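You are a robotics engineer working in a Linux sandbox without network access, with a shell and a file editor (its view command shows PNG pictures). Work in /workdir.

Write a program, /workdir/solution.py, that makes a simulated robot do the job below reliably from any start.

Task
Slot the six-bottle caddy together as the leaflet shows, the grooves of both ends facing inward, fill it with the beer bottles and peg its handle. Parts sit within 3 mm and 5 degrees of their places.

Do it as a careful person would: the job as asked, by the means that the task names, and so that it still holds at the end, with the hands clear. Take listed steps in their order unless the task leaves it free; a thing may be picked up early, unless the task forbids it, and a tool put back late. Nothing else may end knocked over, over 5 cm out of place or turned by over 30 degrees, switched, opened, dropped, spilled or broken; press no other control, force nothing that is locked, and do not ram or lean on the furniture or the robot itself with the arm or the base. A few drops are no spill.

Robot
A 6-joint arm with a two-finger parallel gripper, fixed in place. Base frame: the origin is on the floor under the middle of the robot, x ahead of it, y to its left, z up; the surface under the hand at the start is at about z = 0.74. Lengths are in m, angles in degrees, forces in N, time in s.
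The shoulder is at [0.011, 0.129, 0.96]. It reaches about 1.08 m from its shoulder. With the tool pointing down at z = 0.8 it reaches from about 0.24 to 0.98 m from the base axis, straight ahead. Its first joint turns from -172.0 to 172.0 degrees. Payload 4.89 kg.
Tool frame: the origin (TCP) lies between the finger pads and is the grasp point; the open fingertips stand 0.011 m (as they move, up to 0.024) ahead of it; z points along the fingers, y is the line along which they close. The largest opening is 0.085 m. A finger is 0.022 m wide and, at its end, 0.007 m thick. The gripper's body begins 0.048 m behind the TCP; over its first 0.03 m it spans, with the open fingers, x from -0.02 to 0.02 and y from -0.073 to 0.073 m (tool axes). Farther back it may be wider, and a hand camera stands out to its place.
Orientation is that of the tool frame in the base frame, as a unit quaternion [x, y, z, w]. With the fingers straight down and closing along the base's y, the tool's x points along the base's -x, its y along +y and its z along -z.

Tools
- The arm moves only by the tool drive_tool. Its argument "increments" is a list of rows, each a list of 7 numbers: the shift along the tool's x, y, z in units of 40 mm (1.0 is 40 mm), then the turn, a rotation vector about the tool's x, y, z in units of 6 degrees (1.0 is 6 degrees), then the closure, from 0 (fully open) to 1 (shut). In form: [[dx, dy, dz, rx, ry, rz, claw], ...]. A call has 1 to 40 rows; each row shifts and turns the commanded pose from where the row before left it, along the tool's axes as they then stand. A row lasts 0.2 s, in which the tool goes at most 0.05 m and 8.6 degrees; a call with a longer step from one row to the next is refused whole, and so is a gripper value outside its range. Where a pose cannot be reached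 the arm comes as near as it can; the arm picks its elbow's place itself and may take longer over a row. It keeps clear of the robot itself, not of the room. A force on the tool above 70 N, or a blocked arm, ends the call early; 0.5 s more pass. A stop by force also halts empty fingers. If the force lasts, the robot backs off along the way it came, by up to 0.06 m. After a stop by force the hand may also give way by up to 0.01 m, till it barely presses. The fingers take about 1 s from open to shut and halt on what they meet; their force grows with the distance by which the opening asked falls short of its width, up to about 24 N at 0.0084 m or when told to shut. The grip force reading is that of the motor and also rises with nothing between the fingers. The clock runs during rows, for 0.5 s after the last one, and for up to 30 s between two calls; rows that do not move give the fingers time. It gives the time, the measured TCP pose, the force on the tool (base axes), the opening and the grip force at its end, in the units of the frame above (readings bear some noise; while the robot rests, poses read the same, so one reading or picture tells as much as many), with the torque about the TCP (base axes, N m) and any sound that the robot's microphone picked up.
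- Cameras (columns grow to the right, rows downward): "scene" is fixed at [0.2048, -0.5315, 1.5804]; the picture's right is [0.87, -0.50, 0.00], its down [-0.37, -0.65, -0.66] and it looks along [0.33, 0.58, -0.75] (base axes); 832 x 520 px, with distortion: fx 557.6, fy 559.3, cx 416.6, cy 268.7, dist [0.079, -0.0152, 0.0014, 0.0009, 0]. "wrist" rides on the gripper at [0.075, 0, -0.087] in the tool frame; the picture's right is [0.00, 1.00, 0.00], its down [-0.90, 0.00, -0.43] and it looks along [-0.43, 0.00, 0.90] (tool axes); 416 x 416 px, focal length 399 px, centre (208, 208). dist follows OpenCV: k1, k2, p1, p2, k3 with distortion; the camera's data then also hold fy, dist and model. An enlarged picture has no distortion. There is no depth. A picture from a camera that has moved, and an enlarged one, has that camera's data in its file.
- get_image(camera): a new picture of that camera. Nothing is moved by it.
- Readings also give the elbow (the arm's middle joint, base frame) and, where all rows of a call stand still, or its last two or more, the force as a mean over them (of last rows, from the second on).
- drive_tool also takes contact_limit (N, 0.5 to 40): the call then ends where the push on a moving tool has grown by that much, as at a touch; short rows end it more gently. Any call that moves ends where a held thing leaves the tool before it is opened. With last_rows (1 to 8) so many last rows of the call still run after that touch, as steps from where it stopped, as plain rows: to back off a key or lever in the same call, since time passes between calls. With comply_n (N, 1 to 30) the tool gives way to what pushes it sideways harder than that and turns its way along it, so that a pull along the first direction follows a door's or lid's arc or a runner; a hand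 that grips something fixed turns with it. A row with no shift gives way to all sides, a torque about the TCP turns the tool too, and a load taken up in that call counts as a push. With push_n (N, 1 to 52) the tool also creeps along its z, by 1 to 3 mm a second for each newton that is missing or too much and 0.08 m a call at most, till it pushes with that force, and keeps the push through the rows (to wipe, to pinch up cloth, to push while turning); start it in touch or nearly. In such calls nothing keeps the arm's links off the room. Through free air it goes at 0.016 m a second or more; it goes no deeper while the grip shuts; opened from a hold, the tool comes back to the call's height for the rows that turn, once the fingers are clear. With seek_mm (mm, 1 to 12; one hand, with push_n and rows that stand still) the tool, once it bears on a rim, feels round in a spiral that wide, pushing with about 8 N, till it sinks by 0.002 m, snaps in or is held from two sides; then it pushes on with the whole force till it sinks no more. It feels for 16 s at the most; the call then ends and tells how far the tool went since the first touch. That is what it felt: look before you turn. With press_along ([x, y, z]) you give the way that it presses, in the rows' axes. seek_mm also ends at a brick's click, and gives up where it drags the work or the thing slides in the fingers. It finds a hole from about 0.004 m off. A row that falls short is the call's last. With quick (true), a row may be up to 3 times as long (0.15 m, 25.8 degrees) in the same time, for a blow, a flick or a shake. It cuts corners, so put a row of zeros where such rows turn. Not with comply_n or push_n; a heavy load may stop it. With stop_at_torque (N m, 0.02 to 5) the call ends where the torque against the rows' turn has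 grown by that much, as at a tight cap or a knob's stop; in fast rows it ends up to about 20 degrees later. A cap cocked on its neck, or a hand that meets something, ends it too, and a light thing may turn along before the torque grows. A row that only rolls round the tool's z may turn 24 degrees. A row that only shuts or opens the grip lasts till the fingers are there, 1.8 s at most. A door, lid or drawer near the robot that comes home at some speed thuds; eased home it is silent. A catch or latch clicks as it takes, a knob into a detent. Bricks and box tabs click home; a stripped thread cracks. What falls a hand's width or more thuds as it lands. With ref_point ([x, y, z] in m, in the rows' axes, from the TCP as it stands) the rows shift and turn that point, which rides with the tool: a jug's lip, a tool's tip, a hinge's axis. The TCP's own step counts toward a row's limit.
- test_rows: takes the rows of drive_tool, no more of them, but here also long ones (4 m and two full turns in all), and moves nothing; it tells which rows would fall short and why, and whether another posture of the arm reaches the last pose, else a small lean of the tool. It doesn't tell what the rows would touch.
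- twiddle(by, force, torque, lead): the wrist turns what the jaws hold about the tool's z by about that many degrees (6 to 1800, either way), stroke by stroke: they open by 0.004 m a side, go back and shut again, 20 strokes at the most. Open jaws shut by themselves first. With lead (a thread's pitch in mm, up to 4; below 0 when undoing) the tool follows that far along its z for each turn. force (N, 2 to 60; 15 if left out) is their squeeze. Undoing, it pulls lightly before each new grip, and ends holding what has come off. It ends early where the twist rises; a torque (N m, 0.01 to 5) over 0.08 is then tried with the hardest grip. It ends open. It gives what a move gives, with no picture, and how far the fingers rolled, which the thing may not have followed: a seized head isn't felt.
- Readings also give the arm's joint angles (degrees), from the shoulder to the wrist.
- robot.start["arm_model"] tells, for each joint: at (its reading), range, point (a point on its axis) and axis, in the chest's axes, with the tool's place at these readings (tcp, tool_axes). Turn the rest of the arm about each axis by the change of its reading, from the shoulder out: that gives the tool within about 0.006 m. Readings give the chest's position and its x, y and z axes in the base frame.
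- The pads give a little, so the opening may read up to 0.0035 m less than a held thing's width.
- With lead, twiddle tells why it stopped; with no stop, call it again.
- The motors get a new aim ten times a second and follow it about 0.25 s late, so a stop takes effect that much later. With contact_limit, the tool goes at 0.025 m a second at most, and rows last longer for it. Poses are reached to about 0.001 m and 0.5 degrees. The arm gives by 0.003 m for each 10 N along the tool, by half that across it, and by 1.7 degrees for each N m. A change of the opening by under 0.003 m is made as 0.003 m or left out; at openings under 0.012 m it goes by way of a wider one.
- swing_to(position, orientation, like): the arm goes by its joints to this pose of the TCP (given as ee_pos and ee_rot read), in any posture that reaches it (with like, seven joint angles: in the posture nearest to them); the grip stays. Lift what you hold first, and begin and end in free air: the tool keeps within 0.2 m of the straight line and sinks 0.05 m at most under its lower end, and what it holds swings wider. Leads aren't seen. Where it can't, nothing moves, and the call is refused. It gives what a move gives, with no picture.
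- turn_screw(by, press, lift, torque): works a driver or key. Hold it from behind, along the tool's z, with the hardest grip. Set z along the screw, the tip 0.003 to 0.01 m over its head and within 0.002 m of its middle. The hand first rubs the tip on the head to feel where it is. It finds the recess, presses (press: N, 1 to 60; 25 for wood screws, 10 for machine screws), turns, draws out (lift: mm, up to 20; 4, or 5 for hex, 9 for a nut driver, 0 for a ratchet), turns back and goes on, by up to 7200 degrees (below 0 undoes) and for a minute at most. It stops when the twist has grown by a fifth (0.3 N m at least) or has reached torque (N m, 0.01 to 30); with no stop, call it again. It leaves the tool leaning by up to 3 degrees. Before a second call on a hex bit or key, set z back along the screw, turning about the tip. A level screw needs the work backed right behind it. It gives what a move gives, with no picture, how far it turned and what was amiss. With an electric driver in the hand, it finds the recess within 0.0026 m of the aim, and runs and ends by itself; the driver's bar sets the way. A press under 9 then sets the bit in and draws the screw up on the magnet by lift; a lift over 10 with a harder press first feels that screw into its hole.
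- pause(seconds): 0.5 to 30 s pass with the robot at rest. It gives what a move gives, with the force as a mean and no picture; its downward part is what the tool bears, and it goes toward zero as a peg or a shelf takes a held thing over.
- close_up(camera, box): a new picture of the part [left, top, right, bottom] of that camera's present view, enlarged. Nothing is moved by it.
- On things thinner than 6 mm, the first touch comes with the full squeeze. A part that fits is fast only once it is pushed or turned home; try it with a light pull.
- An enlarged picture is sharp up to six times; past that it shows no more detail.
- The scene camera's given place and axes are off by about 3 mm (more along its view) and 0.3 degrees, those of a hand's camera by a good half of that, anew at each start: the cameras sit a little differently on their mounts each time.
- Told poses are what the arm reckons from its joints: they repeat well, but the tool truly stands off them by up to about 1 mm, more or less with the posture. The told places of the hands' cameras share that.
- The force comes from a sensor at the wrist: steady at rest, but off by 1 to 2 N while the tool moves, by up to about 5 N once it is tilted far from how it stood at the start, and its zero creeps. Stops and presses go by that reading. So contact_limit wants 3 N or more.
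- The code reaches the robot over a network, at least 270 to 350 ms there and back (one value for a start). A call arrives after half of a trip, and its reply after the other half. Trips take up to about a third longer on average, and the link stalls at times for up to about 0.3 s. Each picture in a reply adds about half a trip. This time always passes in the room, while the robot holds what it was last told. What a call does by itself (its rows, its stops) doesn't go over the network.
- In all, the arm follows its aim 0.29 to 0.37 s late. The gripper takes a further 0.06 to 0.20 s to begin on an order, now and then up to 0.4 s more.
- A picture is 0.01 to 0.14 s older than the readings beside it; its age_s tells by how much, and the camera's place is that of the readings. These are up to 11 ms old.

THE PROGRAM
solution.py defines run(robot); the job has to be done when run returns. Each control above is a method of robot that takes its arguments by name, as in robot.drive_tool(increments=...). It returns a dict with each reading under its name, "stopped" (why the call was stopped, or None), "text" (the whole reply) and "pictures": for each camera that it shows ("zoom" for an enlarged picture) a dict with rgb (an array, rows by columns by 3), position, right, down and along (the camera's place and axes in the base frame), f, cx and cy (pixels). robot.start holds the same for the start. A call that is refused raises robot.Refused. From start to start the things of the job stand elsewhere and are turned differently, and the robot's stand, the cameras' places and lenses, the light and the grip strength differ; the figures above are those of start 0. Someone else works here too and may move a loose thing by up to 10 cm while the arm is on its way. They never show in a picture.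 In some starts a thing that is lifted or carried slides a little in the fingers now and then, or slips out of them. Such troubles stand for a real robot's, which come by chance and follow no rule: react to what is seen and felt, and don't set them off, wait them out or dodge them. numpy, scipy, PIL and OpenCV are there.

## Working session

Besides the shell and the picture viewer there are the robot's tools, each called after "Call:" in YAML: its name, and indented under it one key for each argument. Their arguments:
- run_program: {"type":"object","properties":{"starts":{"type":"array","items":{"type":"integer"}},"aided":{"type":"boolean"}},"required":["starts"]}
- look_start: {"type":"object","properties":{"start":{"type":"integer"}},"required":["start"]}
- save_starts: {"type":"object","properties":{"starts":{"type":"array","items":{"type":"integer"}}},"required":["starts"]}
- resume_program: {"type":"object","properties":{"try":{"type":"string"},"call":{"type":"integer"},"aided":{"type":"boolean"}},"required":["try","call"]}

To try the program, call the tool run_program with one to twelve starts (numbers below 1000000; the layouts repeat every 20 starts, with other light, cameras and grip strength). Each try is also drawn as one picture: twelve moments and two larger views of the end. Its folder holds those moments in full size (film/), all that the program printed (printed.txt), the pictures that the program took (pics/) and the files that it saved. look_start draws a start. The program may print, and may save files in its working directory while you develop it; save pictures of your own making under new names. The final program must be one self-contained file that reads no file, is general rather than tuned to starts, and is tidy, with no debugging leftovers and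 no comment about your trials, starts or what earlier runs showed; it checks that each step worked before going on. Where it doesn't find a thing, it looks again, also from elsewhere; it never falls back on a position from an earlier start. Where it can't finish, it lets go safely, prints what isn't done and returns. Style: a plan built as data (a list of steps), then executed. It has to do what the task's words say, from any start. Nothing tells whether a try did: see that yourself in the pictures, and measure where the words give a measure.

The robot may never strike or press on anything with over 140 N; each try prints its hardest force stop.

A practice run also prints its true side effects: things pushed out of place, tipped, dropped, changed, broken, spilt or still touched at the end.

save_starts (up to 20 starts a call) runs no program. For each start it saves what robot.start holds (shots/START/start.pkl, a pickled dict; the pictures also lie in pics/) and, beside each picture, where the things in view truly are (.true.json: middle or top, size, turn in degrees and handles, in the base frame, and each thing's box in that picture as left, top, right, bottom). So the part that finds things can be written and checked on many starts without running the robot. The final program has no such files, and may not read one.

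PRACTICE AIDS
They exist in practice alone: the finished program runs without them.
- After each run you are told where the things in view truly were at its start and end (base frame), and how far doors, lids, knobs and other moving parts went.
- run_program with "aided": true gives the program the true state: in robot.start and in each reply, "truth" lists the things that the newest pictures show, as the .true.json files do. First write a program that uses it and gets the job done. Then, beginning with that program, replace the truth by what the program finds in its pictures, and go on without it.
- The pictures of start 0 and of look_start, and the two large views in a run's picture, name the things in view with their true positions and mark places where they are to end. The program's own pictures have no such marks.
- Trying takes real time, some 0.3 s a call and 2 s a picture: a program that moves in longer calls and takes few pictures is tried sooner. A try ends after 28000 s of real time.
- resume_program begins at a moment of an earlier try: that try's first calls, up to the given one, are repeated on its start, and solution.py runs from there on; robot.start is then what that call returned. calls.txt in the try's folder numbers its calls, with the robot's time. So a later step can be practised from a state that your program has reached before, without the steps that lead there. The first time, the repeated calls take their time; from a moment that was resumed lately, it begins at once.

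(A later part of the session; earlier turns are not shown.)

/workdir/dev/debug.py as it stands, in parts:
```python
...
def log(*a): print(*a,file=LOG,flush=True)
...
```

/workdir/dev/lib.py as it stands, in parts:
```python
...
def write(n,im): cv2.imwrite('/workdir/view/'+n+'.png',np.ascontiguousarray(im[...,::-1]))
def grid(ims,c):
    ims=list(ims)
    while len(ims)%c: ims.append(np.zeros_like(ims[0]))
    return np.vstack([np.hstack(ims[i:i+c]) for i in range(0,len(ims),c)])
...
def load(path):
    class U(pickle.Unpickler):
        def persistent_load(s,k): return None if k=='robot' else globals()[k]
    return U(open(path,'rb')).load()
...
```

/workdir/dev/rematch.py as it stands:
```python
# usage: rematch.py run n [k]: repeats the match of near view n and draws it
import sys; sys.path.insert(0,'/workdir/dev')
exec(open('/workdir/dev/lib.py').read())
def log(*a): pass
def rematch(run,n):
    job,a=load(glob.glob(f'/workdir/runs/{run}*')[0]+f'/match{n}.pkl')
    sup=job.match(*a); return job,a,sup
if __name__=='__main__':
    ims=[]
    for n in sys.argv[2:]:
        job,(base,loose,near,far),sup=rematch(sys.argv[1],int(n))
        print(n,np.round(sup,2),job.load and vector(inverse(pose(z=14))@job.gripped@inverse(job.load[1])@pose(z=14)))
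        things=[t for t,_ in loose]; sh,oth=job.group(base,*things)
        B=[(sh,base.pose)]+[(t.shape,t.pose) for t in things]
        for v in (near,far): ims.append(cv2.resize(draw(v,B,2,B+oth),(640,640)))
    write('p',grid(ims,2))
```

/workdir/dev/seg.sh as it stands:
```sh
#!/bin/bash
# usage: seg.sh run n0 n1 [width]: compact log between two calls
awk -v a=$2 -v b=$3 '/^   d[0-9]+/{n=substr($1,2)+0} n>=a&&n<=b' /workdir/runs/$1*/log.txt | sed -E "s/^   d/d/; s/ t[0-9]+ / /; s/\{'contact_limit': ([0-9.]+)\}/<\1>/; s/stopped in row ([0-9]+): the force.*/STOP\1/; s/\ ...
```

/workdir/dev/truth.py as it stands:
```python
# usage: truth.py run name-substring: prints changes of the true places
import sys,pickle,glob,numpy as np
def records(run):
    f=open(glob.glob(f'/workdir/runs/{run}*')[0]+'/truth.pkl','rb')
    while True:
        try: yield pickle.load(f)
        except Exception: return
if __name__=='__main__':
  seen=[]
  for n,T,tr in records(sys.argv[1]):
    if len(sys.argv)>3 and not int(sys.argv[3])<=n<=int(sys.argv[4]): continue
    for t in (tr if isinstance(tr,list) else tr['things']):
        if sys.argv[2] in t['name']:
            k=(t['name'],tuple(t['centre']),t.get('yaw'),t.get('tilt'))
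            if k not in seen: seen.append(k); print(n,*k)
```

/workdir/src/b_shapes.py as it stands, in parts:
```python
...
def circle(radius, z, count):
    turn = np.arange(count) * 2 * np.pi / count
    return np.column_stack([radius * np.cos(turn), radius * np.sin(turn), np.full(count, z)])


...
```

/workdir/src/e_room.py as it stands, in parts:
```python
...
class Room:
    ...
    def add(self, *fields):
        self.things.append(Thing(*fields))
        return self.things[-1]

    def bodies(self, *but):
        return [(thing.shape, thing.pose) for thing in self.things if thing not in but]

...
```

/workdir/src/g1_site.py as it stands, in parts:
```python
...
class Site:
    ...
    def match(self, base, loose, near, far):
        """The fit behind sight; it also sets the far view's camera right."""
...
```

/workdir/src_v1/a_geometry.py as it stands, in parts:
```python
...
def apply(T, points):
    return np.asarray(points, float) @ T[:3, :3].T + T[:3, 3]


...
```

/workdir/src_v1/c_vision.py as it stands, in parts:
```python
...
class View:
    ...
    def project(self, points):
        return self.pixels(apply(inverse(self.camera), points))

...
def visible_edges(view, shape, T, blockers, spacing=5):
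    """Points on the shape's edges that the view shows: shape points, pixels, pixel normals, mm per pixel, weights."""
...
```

View /workdir/view/p.png

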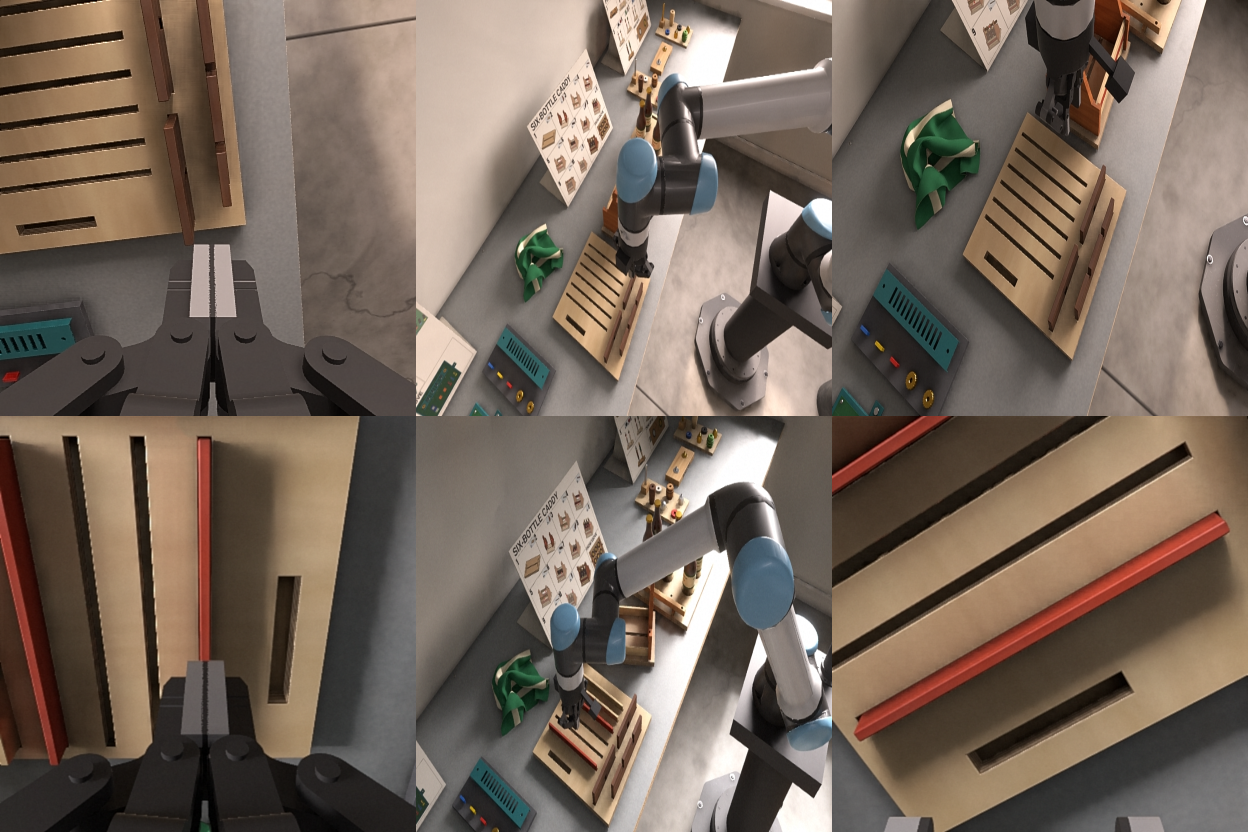

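```bash
cd /workdir && awk '/^STEP 6/,/^TROUBLE/' runs/030_start47/log.txt | grep -E "SLID|feel|advance|\] \[.*\] sup|stopped|TROUBLE" | sed -E 's/ +/ /g' | cut -c1-150; python3 dev/truth.py 030_start47 "red slat" 205 250
```

```text
 fit [180, 181] [ 0.59 -0.48 0.29 0. 0.01 0.12] sup [0.99 0.8 ] [259 457] 0.1s
 fit [182] [-1.31 0. -0.01 0. 0. 0.2 ] sup [0.98] [168] 0.0s
 fit [184] [-0.14 0.37 0.08 0. 0. -0.27] sup [0.98] [135] 0.0s
 fit [188, 189] [ 0.62 -0.24 0.34 0. -0.01 0.02] [-1.52 0.11 -0. -0.01 -0. -0.06] sup [0.96 0.97 0.96 0.9 ] [426 915 74 136] 0.3s
 advance 67.0 -> 67.0
 fit [192, 193] [ 0.37 0.12 0.05 -0. -0.01 -0.05] [ 0.88 0.16 -0.01 -0. -0.01 0. ] sup [0.96 0.97 0.96 0.61] [207 823 71 103] 0.3s
 SLID [-0.22 0.14 6.85 0. 0.24 0.02]
 fit [192, 193] [ 0.01 -0.02 0.05 0. -0.02 -0.03] [-0.01 -0.01 -0.02 0. 0.01 0.02] sup [0.97 0.97 0.96 0.83] [206 786 92 107] 0.3s
 feel [1] level 62.0 left 53.7 miss [ 0.79 -0.4 53.52 0.78 0.23 53.93] felt [0. 0. 0. 0. 0. 0.]
 fit [206, 207] [-0.47 0.07 0.18 -0.01 -0.02 0.04] [ 1.84 -0.03 -0.03 -0. 0.38 0.01] sup [0.95 0.97 0.95 0.63] [208 814 94 113] 0.3s
 SLID [ 0.71 -0.08 -6.25 0. -1.51 -0.03]
 fit [206, 207] [-0.03 -0.02 0.14 0. -0.02 -0.03] [ 0.41 0. -0.06 -0. 0.09 -0.02] sup [0.95 0.97 0.96 0.95] [208 828 78 112] 0.2s
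 feel [1] level 62.0 left 59.2 miss [-0.52 0.09 58.73 -0.52 0.17 59.75] felt [-0.55 -0. 0. 0. 0. -0.04]
 fit [216, 217] [ 0.02 -0.03 0.11 -0.01 -0.02 0.05] [ 1.16 -0.06 -0.06 0. -0.35 0.05] sup [0.91 0.97 0.96 0.88] [211 813 72 109] 0.3s
 feel [1] level 62.0 left 53.9 miss [ 0.04 0. 52.67 0.02 -0.31 55.23] felt [-0.08 -0.36 -0. 0. 0. -0.04]
 fit [231, 232] [ 0.07 0.06 0.1 0. -0.02 -0.03] [ 0.43 -0.02 0.05 -0.01 0.09 -0.01] sup [0.89 0.97 0.96 0.72] [219 778 78 112] 0.3s
 feel [1] level 62.0 left 53.7 miss [ 0.81 -0.08 53.15 0.81 -0.28 54.19] felt [-0. 0.35 -0. 0. 0. 0.02]
 fit [242, 243] [-0.08 0.02 0.26 0. -0.02 -0. ] [ 0.8 -0.02 0.07 -0.01 0.14 -0.02] sup [0.86 0.97 0.95 0.72] [225 779 79 112] 0.2s
 feel [] level 62.0 left 53.2 miss [ 0.17 0.04 52.66 0.17 0.11 53.77] felt [ 1.09 -0.46 0. 0. 0. -0.05]
 d247 t486 r20 [574.8 167.6 842.4] F [ 0.7 -0.7 1.5] M [-0.04 -0.04 0.04] w6.0 {'contact_limit': 5} stopped in row 11: the force on the tool changed b
 d248 t487 r12 [575.1 167.8 842.4] F [0.6 0.1 0.6] M [ 0.03 -0.07 0.01] w6.0 {'contact_limit': 5} stopped in row 3: the force on the tool changed by a
TROUBLE 248 Trouble('the red slat caught on its way')
206 red slat (0.707, 0.17, 0.8) 81.0 0
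206 red slat (0.578, 0.195, 0.874) 81.0 0
209 red slat (0.578, 0.195, 0.867) 81.0 0
216 red slat (0.579, 0.196, 0.867) 81.0 1
231 red slat (0.579, 0.197, 0.868) 81.0 3
242 red slat (0.578, 0.197, 0.869) 81.0 3
249 red slat (0.579, 0.196, 0.831) 81.0 18
```

```bash
cd /workdir && dev/seg.sh 030_start47 186 248 110 | grep -vE "^ fit|r4 " ; python3 dev/rematch.py 030_start47 192 242
```

```text
d186 r5 [649.7 453.9 803.5] F [0.3 0.4 -1.] M [0.03 -0.02 -0.01] w6.0 
d187 r34 [564.6 165.7 1018.4] F [1. -0.1 0.1] M [0.02 -0.04 0.02] w6.0 
d190 r15 [573.8 162.5 897.7] F [0.7 0. -0.7] M [-0.01 -0.04 0.01] w6.0 
d191 r3 [573.7 162.3 889.7] F [1.2 0. -0.6] M [0.01 -0.02 0.01] w6.0 <4.0> 
 advance 67.0 -> 67.0
 SLID [-0.22 0.14 6.85 0. 0.24 0.02]
d194 r6 [573.8 163.8 896.7] F [-0.2 0.3 -0.6] M [-0.01 -0.02 0.02] w6.0 
 align 202 [0.62 -0.23 0.73 0.61 0.05 -0.56]
d203 r2 [574.1 164.9 888.2] F [0.7 -0.2 -0.3] M [0.01 -0.01 0.01] w6.0 
d204 r2 [574.2 164.7 882.8] F [0.3 -0.2 1.9] M [0.21 -0.03 0.01] w6.0 
 feel [1] level 62.0 left 53.7 miss [0.79 -0.4 53.52 0.78 0.23 53.93] felt [0. 0. 0. 0. 0. 0.]
d205 r5 [574.1 164.8 896.4] F [0.5 -0.6 -1.1] M [0.01 -0.03 -0.03] w6.0 
 SLID [0.71 -0.08 -6.25 0. -1.51 -0.03]
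d208 r5 [573.6 165.9 889.3] F [0.6 -0.1 -0.6] M [0.02 -0.05 0.01] w6.0 
 align 213 [-0.52 -0.04 0.3 -0.52 0.09 0.08]
d214 r2 [573.8 165.5 882.] F [0.2 -0.5 1.4] M [0.22 -0.05 0.02] w6.0 
 feel [1] level 62.0 left 59.2 miss [-0.52 0.09 58.73 -0.52 0.17 59.75] felt [-0.55 -0. 0. 0. 0. -0.04]
d215 r3 [574.5 166.6 889.8] F [-0.1 -0.1 -0.9] M [0.01 -0.04 -0.02] w6.0 
 align 227 [-0.49 0.04 -1.01 -0.49 -0.28 0.43]
d228 r2 [574.4 166.6 882.3] F [0.3 0.2 0.3] M [0.09 -0.01 0.02] w6.0 
d229 r2 [574.6 167. 876.5] F [0.2 -0.5 1.6] M [0.22 -0.07 0.02] w6.0 
 feel [1] level 62.0 left 53.9 miss [0.04 0. 52.67 0.02 -0.31 55.23] felt [-0.08 -0.36 -0. 0. 0. -0.04]
d230 r5 [574.4 167. 888.7] F [0.5 -0.7 -0.7] M [0.01 -0.04 -0.03] w6.0 
d233 r5 [573.8 167.7 890.7] F [0.5 -0.6 -0.7] M [0.01 -0.04 -0.01] w6.0 
 align 238 [-0.08 0.35 0.9 -0.08 0.21 0.75]
d239 r2 [573.9 167.5 881.6] F [0.4 -0.2 -0.7] M [0. -0.02 0.01] w6.0 
d240 r2 [574. 167.5 876.6] F [1.2 0.5 1.7] M [0.15 -0.04 0.02] w6.0 
 feel [1] level 62.0 left 53.7 miss [0.81 -0.08 53.15 0.81 -0.28 54.19] felt [-0. 0.35 -0. 0. 0. 0.02]
d241 r5 [573.9 167.5 889.4] F [0.1 -0.2 -0.7] M [0.01 -0.02 0.] w6.0 
 align 244 [0.13 -0.07 -0.23 0.13 0.04 0.04]
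d245 r2 [574.6 168.3 882.4] F [0.4 -0.2 -0.2] M [0.02 -0.05 0.01] w6.0 
d246 r2 [574.7 168.1 876.3] F [0.1 0.1 -0.1] M [0.04 -0.04 0.04] w6.0 
 feel [] level 62.0 left 53.2 miss [0.17 0.04 52.66 0.17 0.11 53.77] felt [1.09 -0.46 0. 0. 0. -0.05]
d247 r20 [574.8 167.6 842.4] F [0.7 -0.7 1.5] M [-0.04 -0.04 0.04] w6.0 <5> STOP11
d248 r12 [575.1 167.8 842.4] F [0.6 0.1 0.6] M [0.03 -0.07 0.01] w6.0 <5> STOP3
TROUBLE 248 Trouble('the red slat caught on its way')
192 [0.9] [ 0.01  0.01  0.02 -0.   -0.01 -0.02]
242 [0.83] [-0.8   0.02 -0.07  0.01 -0.14  0.02]
```

View /workdir/view/p.png

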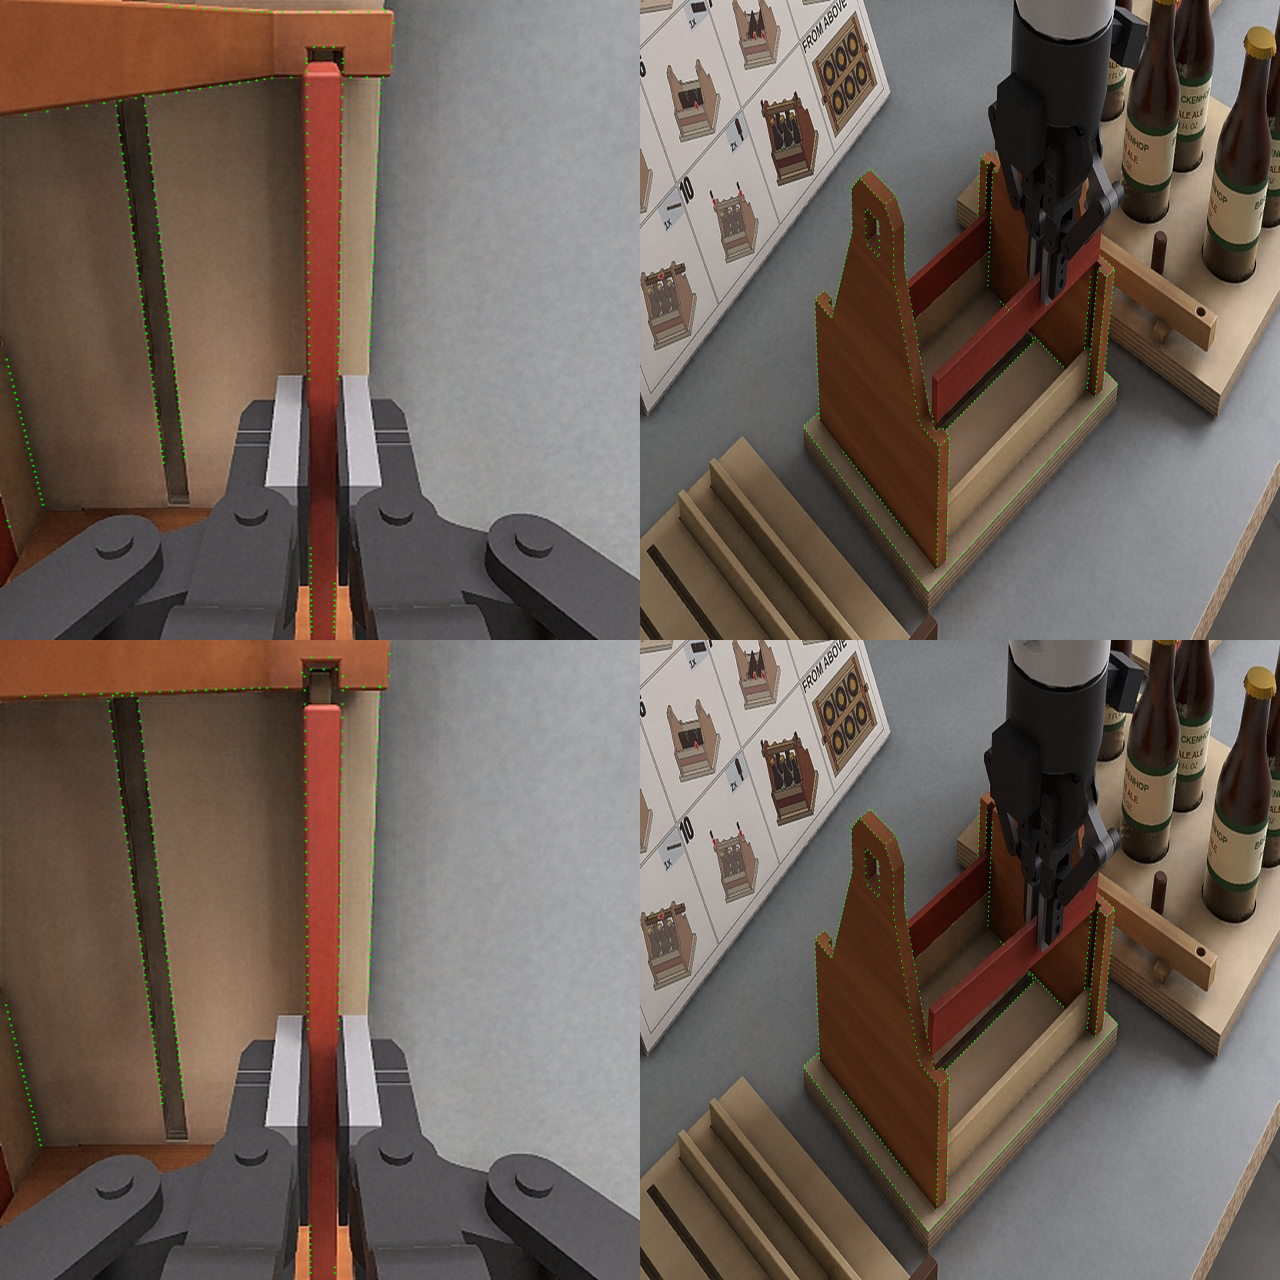

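```bash
cd /workdir && cat > dev/holdview.py <<'E'
# usage: holdview.py run n...: the held part as gripped before the match (green) and as finally taken (blue)
exec(open('/workdir/dev/rematch.py').read().split("if __name__")[0])
ims=[]; R=glob.glob(f'/workdir/runs/{sys.argv[1]}*')[0]
for n in sys.argv[2:]:
    job,(base,loose,near,far),sup=rematch(sys.argv[1],int(n)); part=job.load[0]; row=[]
    for v in (near,far):
        px=v.project(apply(part.pose,part.shape.skin)); px=np.clip(px,0,v.size); lo,hi=px.min(0),px.max(0); side=(hi-lo).max()*1.15; c=(lo+hi)/2; k=620/side
        M=np.array([[k,0,310-k*(c[0]-.5)-.5],[0,k,310-k*(c[1]-.5)-.5]]); im=cv2.warpAffine(v.rgb,M,(620,620),flags=cv2.INTER_CUBIC)
        for p in visible_edges(v,part.shape,part.pose,job.room.bodies(part))[1]:
            q=(p-c)*k+310-.5; cv2.circle(im,(int(q[0]*16),int(q[1]*16)),16,(0,255,0),-1,cv2.LINE_AA,4)
        row.append(im)
    ims+=row
write('p',grid(ims,2))
E
python3 dev/holdview.py 030_start47 188 192
```

```text
(no output)
```

View /workdir/view/p.png

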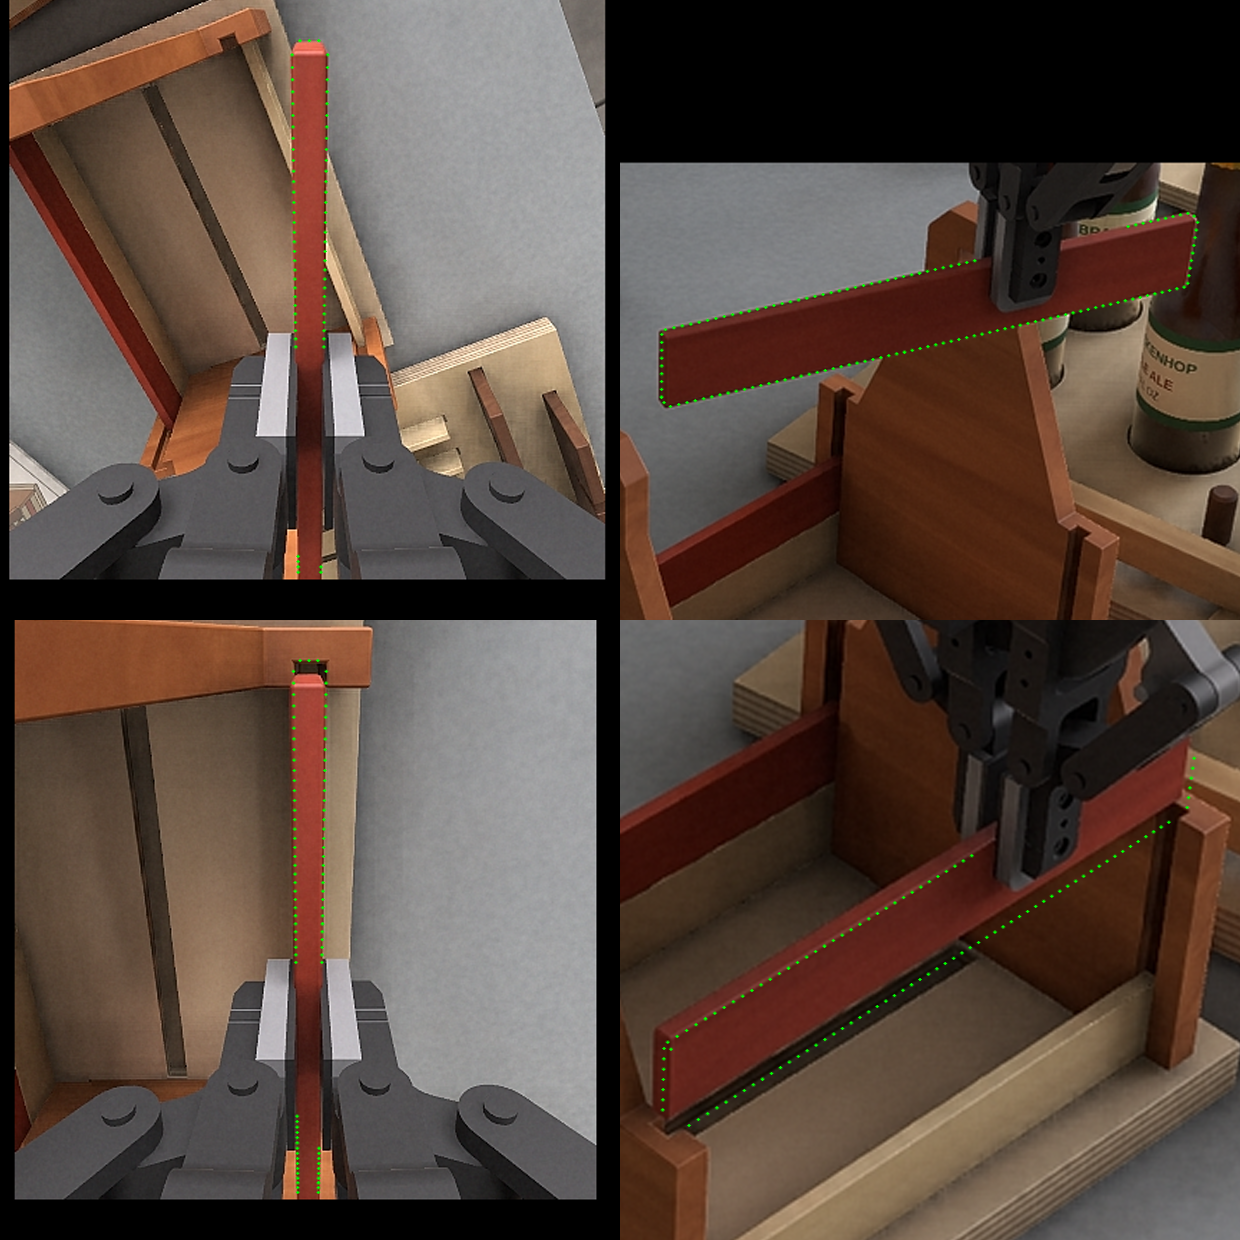

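```bash
cd /workdir && cat > /tmp/t.py <<'E'
import re,glob
for f in sorted(glob.glob('/workdir/runs/030*/log.txt')):
    k=0; taps=0; last=''
    for l in open(f):
        if l.startswith('STEP'): st=l.split()[1]
        if l.startswith('  choose'): k=0; seen=set(); taps=0
        if re.match(r'  feel \[\d',l): taps+=1
        m=re.match(r'  fit \[(\d+), \d+\] \[.*\] \[.*\] sup \[(.*?)\]',l)
        if m and 'seen' in dir():
            seen.add(m[1]); 
            if last=='SLID': print('-> far',m[2].split()[-1])
            sup=m[2].split()[-1]; n=m[1]
        last=''
        if 'SLID' in l: print(f[-10:-8],'step',st,'view',n,'sight',len(seen),'taps',taps,' '.join(l.split()[1:]),'far',sup,end=' '); last='SLID'
E
python3 /tmp/t.py; dev/seg.sh 030_start40 26 62 150 | grep -v " r4 "
```

```text
40 step 2 view 213 sight 16 taps 14 [-0.27 -0. -0.65 -0. -1.1 0.01] far 0.28 -> far 0.66
40 step 8 view 403 sight 1 taps 0 [-0.08 -0.4 10.43 0. -0.05 -0.03] far 0.32 -> far 0.91
40 step 12 view 631 sight 17 taps 0 [-0.93 0.07 5.14 0.04 0.03 -0. ] far 0.46 -> far 0.79
41 step 4 view 121 sight 1 taps 0 [-0.12 0.01 2.93 -0.01 -0.1 0. ] far 0.33 -> far 0.86
41 step 12 view 419 sight 4 taps 0 [ 1.43 0.08 7.6 0.03 -0.44 -0. ] far 0.57 -> far 0.81
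42 step 3 view 98 sight 1 taps 0 [ 0.4 -0.05 0.41 0.01 2.58 0.02] far 0.37 -> far 0.96
42 step 6 view 195 sight 2 taps 0 [-1.1 0.06 0.98 0.01 3.83 -0. ] far 0.45 -> far 0.97
42 step 12 view 756 sight 5 taps 0 [-0.43 -0.41 11.07 -0.08 -0.57 -0. ] far 0.4 -> far 0.65
42 step 12 view 831 sight 17 taps 0 [-2.58 0.37 4.17 0.14 0.69 0. ] far 0.43 -> far 0.62
47 step 6 view 192 sight 2 taps 0 [-0.22 0.14 6.85 0. 0.24 0.02] far 0.61 -> far 0.83
47 step 6 view 206 sight 3 taps 1 [ 0.71 -0.08 -6.25 0. -1.51 -0.03] far 0.63 -> far 0.95
48 step 2 view 59 sight 1 taps 0 [ 0.8 0.01 4.83 0.02 -0.3 0.01] far 0.64 -> far 0.97
48 step 6 view 178 sight 1 taps 0 [ 0.44 0.06 1.69 0.01 3.11 -0.06] far 0.32 -> far 0.85
48 step 9 view 276 sight 1 taps 0 [-0.62 0.06 10.91 0.02 -2.88 -0.06] far 0.34 -> far 0.97
48 step 11 view 341 sight 2 taps 0 [ 0.97 0.21 0.47 -0.01 -4.52 -0.02] far 0.67 -> far 0.91
49 step 3 view 88 sight 2 taps 0 [-0.09 -0.11 -3.14 -0. 0.5 0.01] far 0.2 -> far 0.72
49 step 9 view 273 sight 1 taps 0 [-1.35 0.04 11.16 -0.01 2.66 -0. ] far 0.33 -> far 0.61
53 step 2 view 61 sight 1 taps 0 [ 0.02 -0.02 3.2 0.07 0.1 0.02] far 0.62 -> far 0.81
53 step 4 view 153 sight 2 taps 0 [-1.22 0.16 1.69 0.01 4.17 0. ] far 0.41 -> far 0.84
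53 step 6 view 204 sight 1 taps 0 [-1.38 0.04 1.53 0.01 4.26 0.02] far 0.4 -> far 0.97
53 step 12 view 403 sight 1 taps 0 [-2.05 0.22 3.8 0.05 0.56 0. ] far 0.58 -> far 0.82
57 step 8 view 232 sight 1 taps 0 [-0.41 -0.03 1.21 -0.01 1.25 0.02] far 0.45 -> far 0.88
57 step 9 view 264 sight 2 taps 0 [-1.05 -0.09 2.34 -0. -0.88 0.09] far 0.52 -> far 0.88
d26 r38 [629.5 509.1 989.9] F [0.7 0.2 0.6] M [-0.01 -0.01 0.02] w34.5 
 fit [27, 28] [0.05 -0.32 -0.03 0.01 0.02 0.05] sup [0.85 0.87] [237 703] 0.1s
 fit [29] [-0.4 -0.21 0.13 0. 0. 0.27] sup [0.82] [122] 0.0s
d30 r10 [632. 509.3 945.] F [0.1 -0.1 0.5] M [-0.01 -0. 0.01] w34.5 <6> 
 fit [31] [-0.25 -0.13 0.1 0. 0. 0.04] sup [0.9] [124] 0.0s
d32 r1 [632. 509.3 945.1] F [-0.2 -0.4 0.6] M [-0.01 -0. -0.02] w12.0 
d33 r7 [631.7 509. 970.4] F [0.1 0.2 -2.3] M [-0. -0. 0.01] w12.0 
d34 r39 [718.9 131.5 980.9] F [0.6 0.1 -1.] M [0. -0. 0.01] w12.0 
 fit [35, 36] [0.13 -0.08 0.09 0. -0.01 -0.01] [-0.3 0.1 0.01 -0.01 0.03 -0.] sup [0.98 0.58 0.95 0.79] [247 438 87 331] 0.2s
 fit [35, 36] [0.13 -0.08 0.08 0. -0.01 -0.01] [-0.3 0.1 0.01 -0.01 0.03 -0.01] sup [0.98 0.57 0.95 0.79] [247 438 87 329] 0.3s
d37 r16 [719. 131. 971.9] F [0.5 -0.2 -1.5] M [0. -0.01 0.02] w12.0 
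d38 r3 [719.3 131.2 962.7] F [0.6 -0.4 -1.2] M [0. -0.02 0.01] w12.0 <4.0> 
 advance 20.0 -> 19.7
 fit [39, 40] [-0.12 0.24 0.07 -0. -0. -0.] [-0.84 0.15 -0.21 0. 0.38 0.01] sup [0.98 0.42 0.95 0.98] [148 501 82 330] 0.4s
 fit [39, 40] [-0.06 0.25 0.06 -0. -0. -0.01] [-0.84 0.14 -0.21 0.01 0.39 0.02] sup [0.98 0.4 0.95 0.98] [148 494 82 330] 0.3s
TROUBLE 40 Missing('the caddy is not where it was')
d44 r26 [551.6 84.8 1168.] F [0.6 -0.2 -1.1] M [0. -0.01 0.02] w12.0 
d47 r31 [719. 132.5 981.4] F [0.4 0. -1.8] M [-0. -0.01 0.01] w12.0 
 fit [48, 49] [0.19 -0.35 0.15 0. -0.01 0.18] [-0.3 0.07 0.01 0.01 0.01 -0.] sup [0.99 0.56 0.93 0.78] [248 434 87 330] 0.2s
 fit [48, 49] [0.19 -0.35 0.15 0. -0.01 0.19] [-0.29 0.08 0.01 0. 0.01 -0.01] sup [0.99 0.56 0.94 0.8] [248 434 87 328] 0.3s
d50 r16 [719. 131. 971.8] F [0.1 -0.3 -1.2] M [0.01 -0. 0.02] w12.0 
d51 r3 [719. 130.9 963.4] F [0.9 0. -1.5] M [0.01 -0.01 0.02] w12.0 <4.0> 
 advance 20.0 -> 20.4
 fit [52, 53] [0.44 -0.09 -0.28 0.01 -0. 0.14] [-0.8 0.13 -0.19 0.03 0.34 0.01] sup [0.95 0.68 0.95 0.98] [147 500 82 327] 0.2s
 fit [52, 53] [0.22 -0.11 -0.29 0.01 -0. 0.14] [-0.79 0.13 -0.19 0.04 0.34 0.02] sup [0.97 0.68 0.95 0.98] [147 499 82 327] 0.3s
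 align 54 [0.03 0.26 0.13 0.14 0.26 -0.47]
d55 r2 [720. 131.3 954.7] F [0. 0.5 -1.3] M [0.02 0.01 0.01] w12.0 
d56 r2 [720. 131.4 947.8] F [-0.1 0.3 -0.8] M [-0.02 0.03 0.02] w12.0 
 feel [] level 15.0 left 5.4 miss [0.14 -0.07 5.7 0.26 -0.07 5.15] felt [0. 0. 0. 0. 0. 0.]
d57 r8 [720.2 131.2 943.1] F [0.3 0.2 0.8] M [0.03 0.01 0.01] w12.0 <10> STOP8
 advance 0.0 -> 0.7
d58 r1 [720.2 131.2 943.1] F [0.3 0.1 0.4] M [-0.01 -0.01 0.02] w34.5 
d59 r6 [720.2 131.1 987.9] F [0.4 0.6 -0.2] M [0.01 -0.02 0.01] w34.5 
 fit [60, 61] [-0.22 -0.17 -0.1 0. -0. -0.09] [0.65 0.52 -0.02 -0.01 0.04 0.31] sup [0.98 0.65 0.82 0.9] [147 528 122 437] 0.2s
 fit [60, 61] [-0.23 -0.05 -0.03 -0. 0. -0.16] [0.64 0.46 -0. -0.01 0.04 0.31] sup [0.98 0.65 0.84 0.9] [147 527 122 437] 0.3s
 placed [0.03 0.6 -0.2 -0.02 0.04 0.4] floor [627.96 85.05 758.68 0. -0. 27.19]
STEP 2 end call 61 real 146 cpu 16
 choose [632.61 -335.17 760.96] grip [0] roll 138
d62 r29 [633.5 -335.6 989.] F [0.2 0.2 0.1] M [0.01 -0.01 0.02] w34.5 
 fit [63, 64] [-1.28 0.4 -0.05 -0. 0.01 -0.08] sup [0.28 0.91] [99 641] 0.1s
 fit [63, 64] [-1.29 0.37 -0.05 -0. 0.01 -0.07] sup [0.29 0.92] [99 641] 0.2s
 fit [65] [-0.65 -0.3 0.1 0. 0. 0.27] sup [0.79] [121] 0.1s
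```

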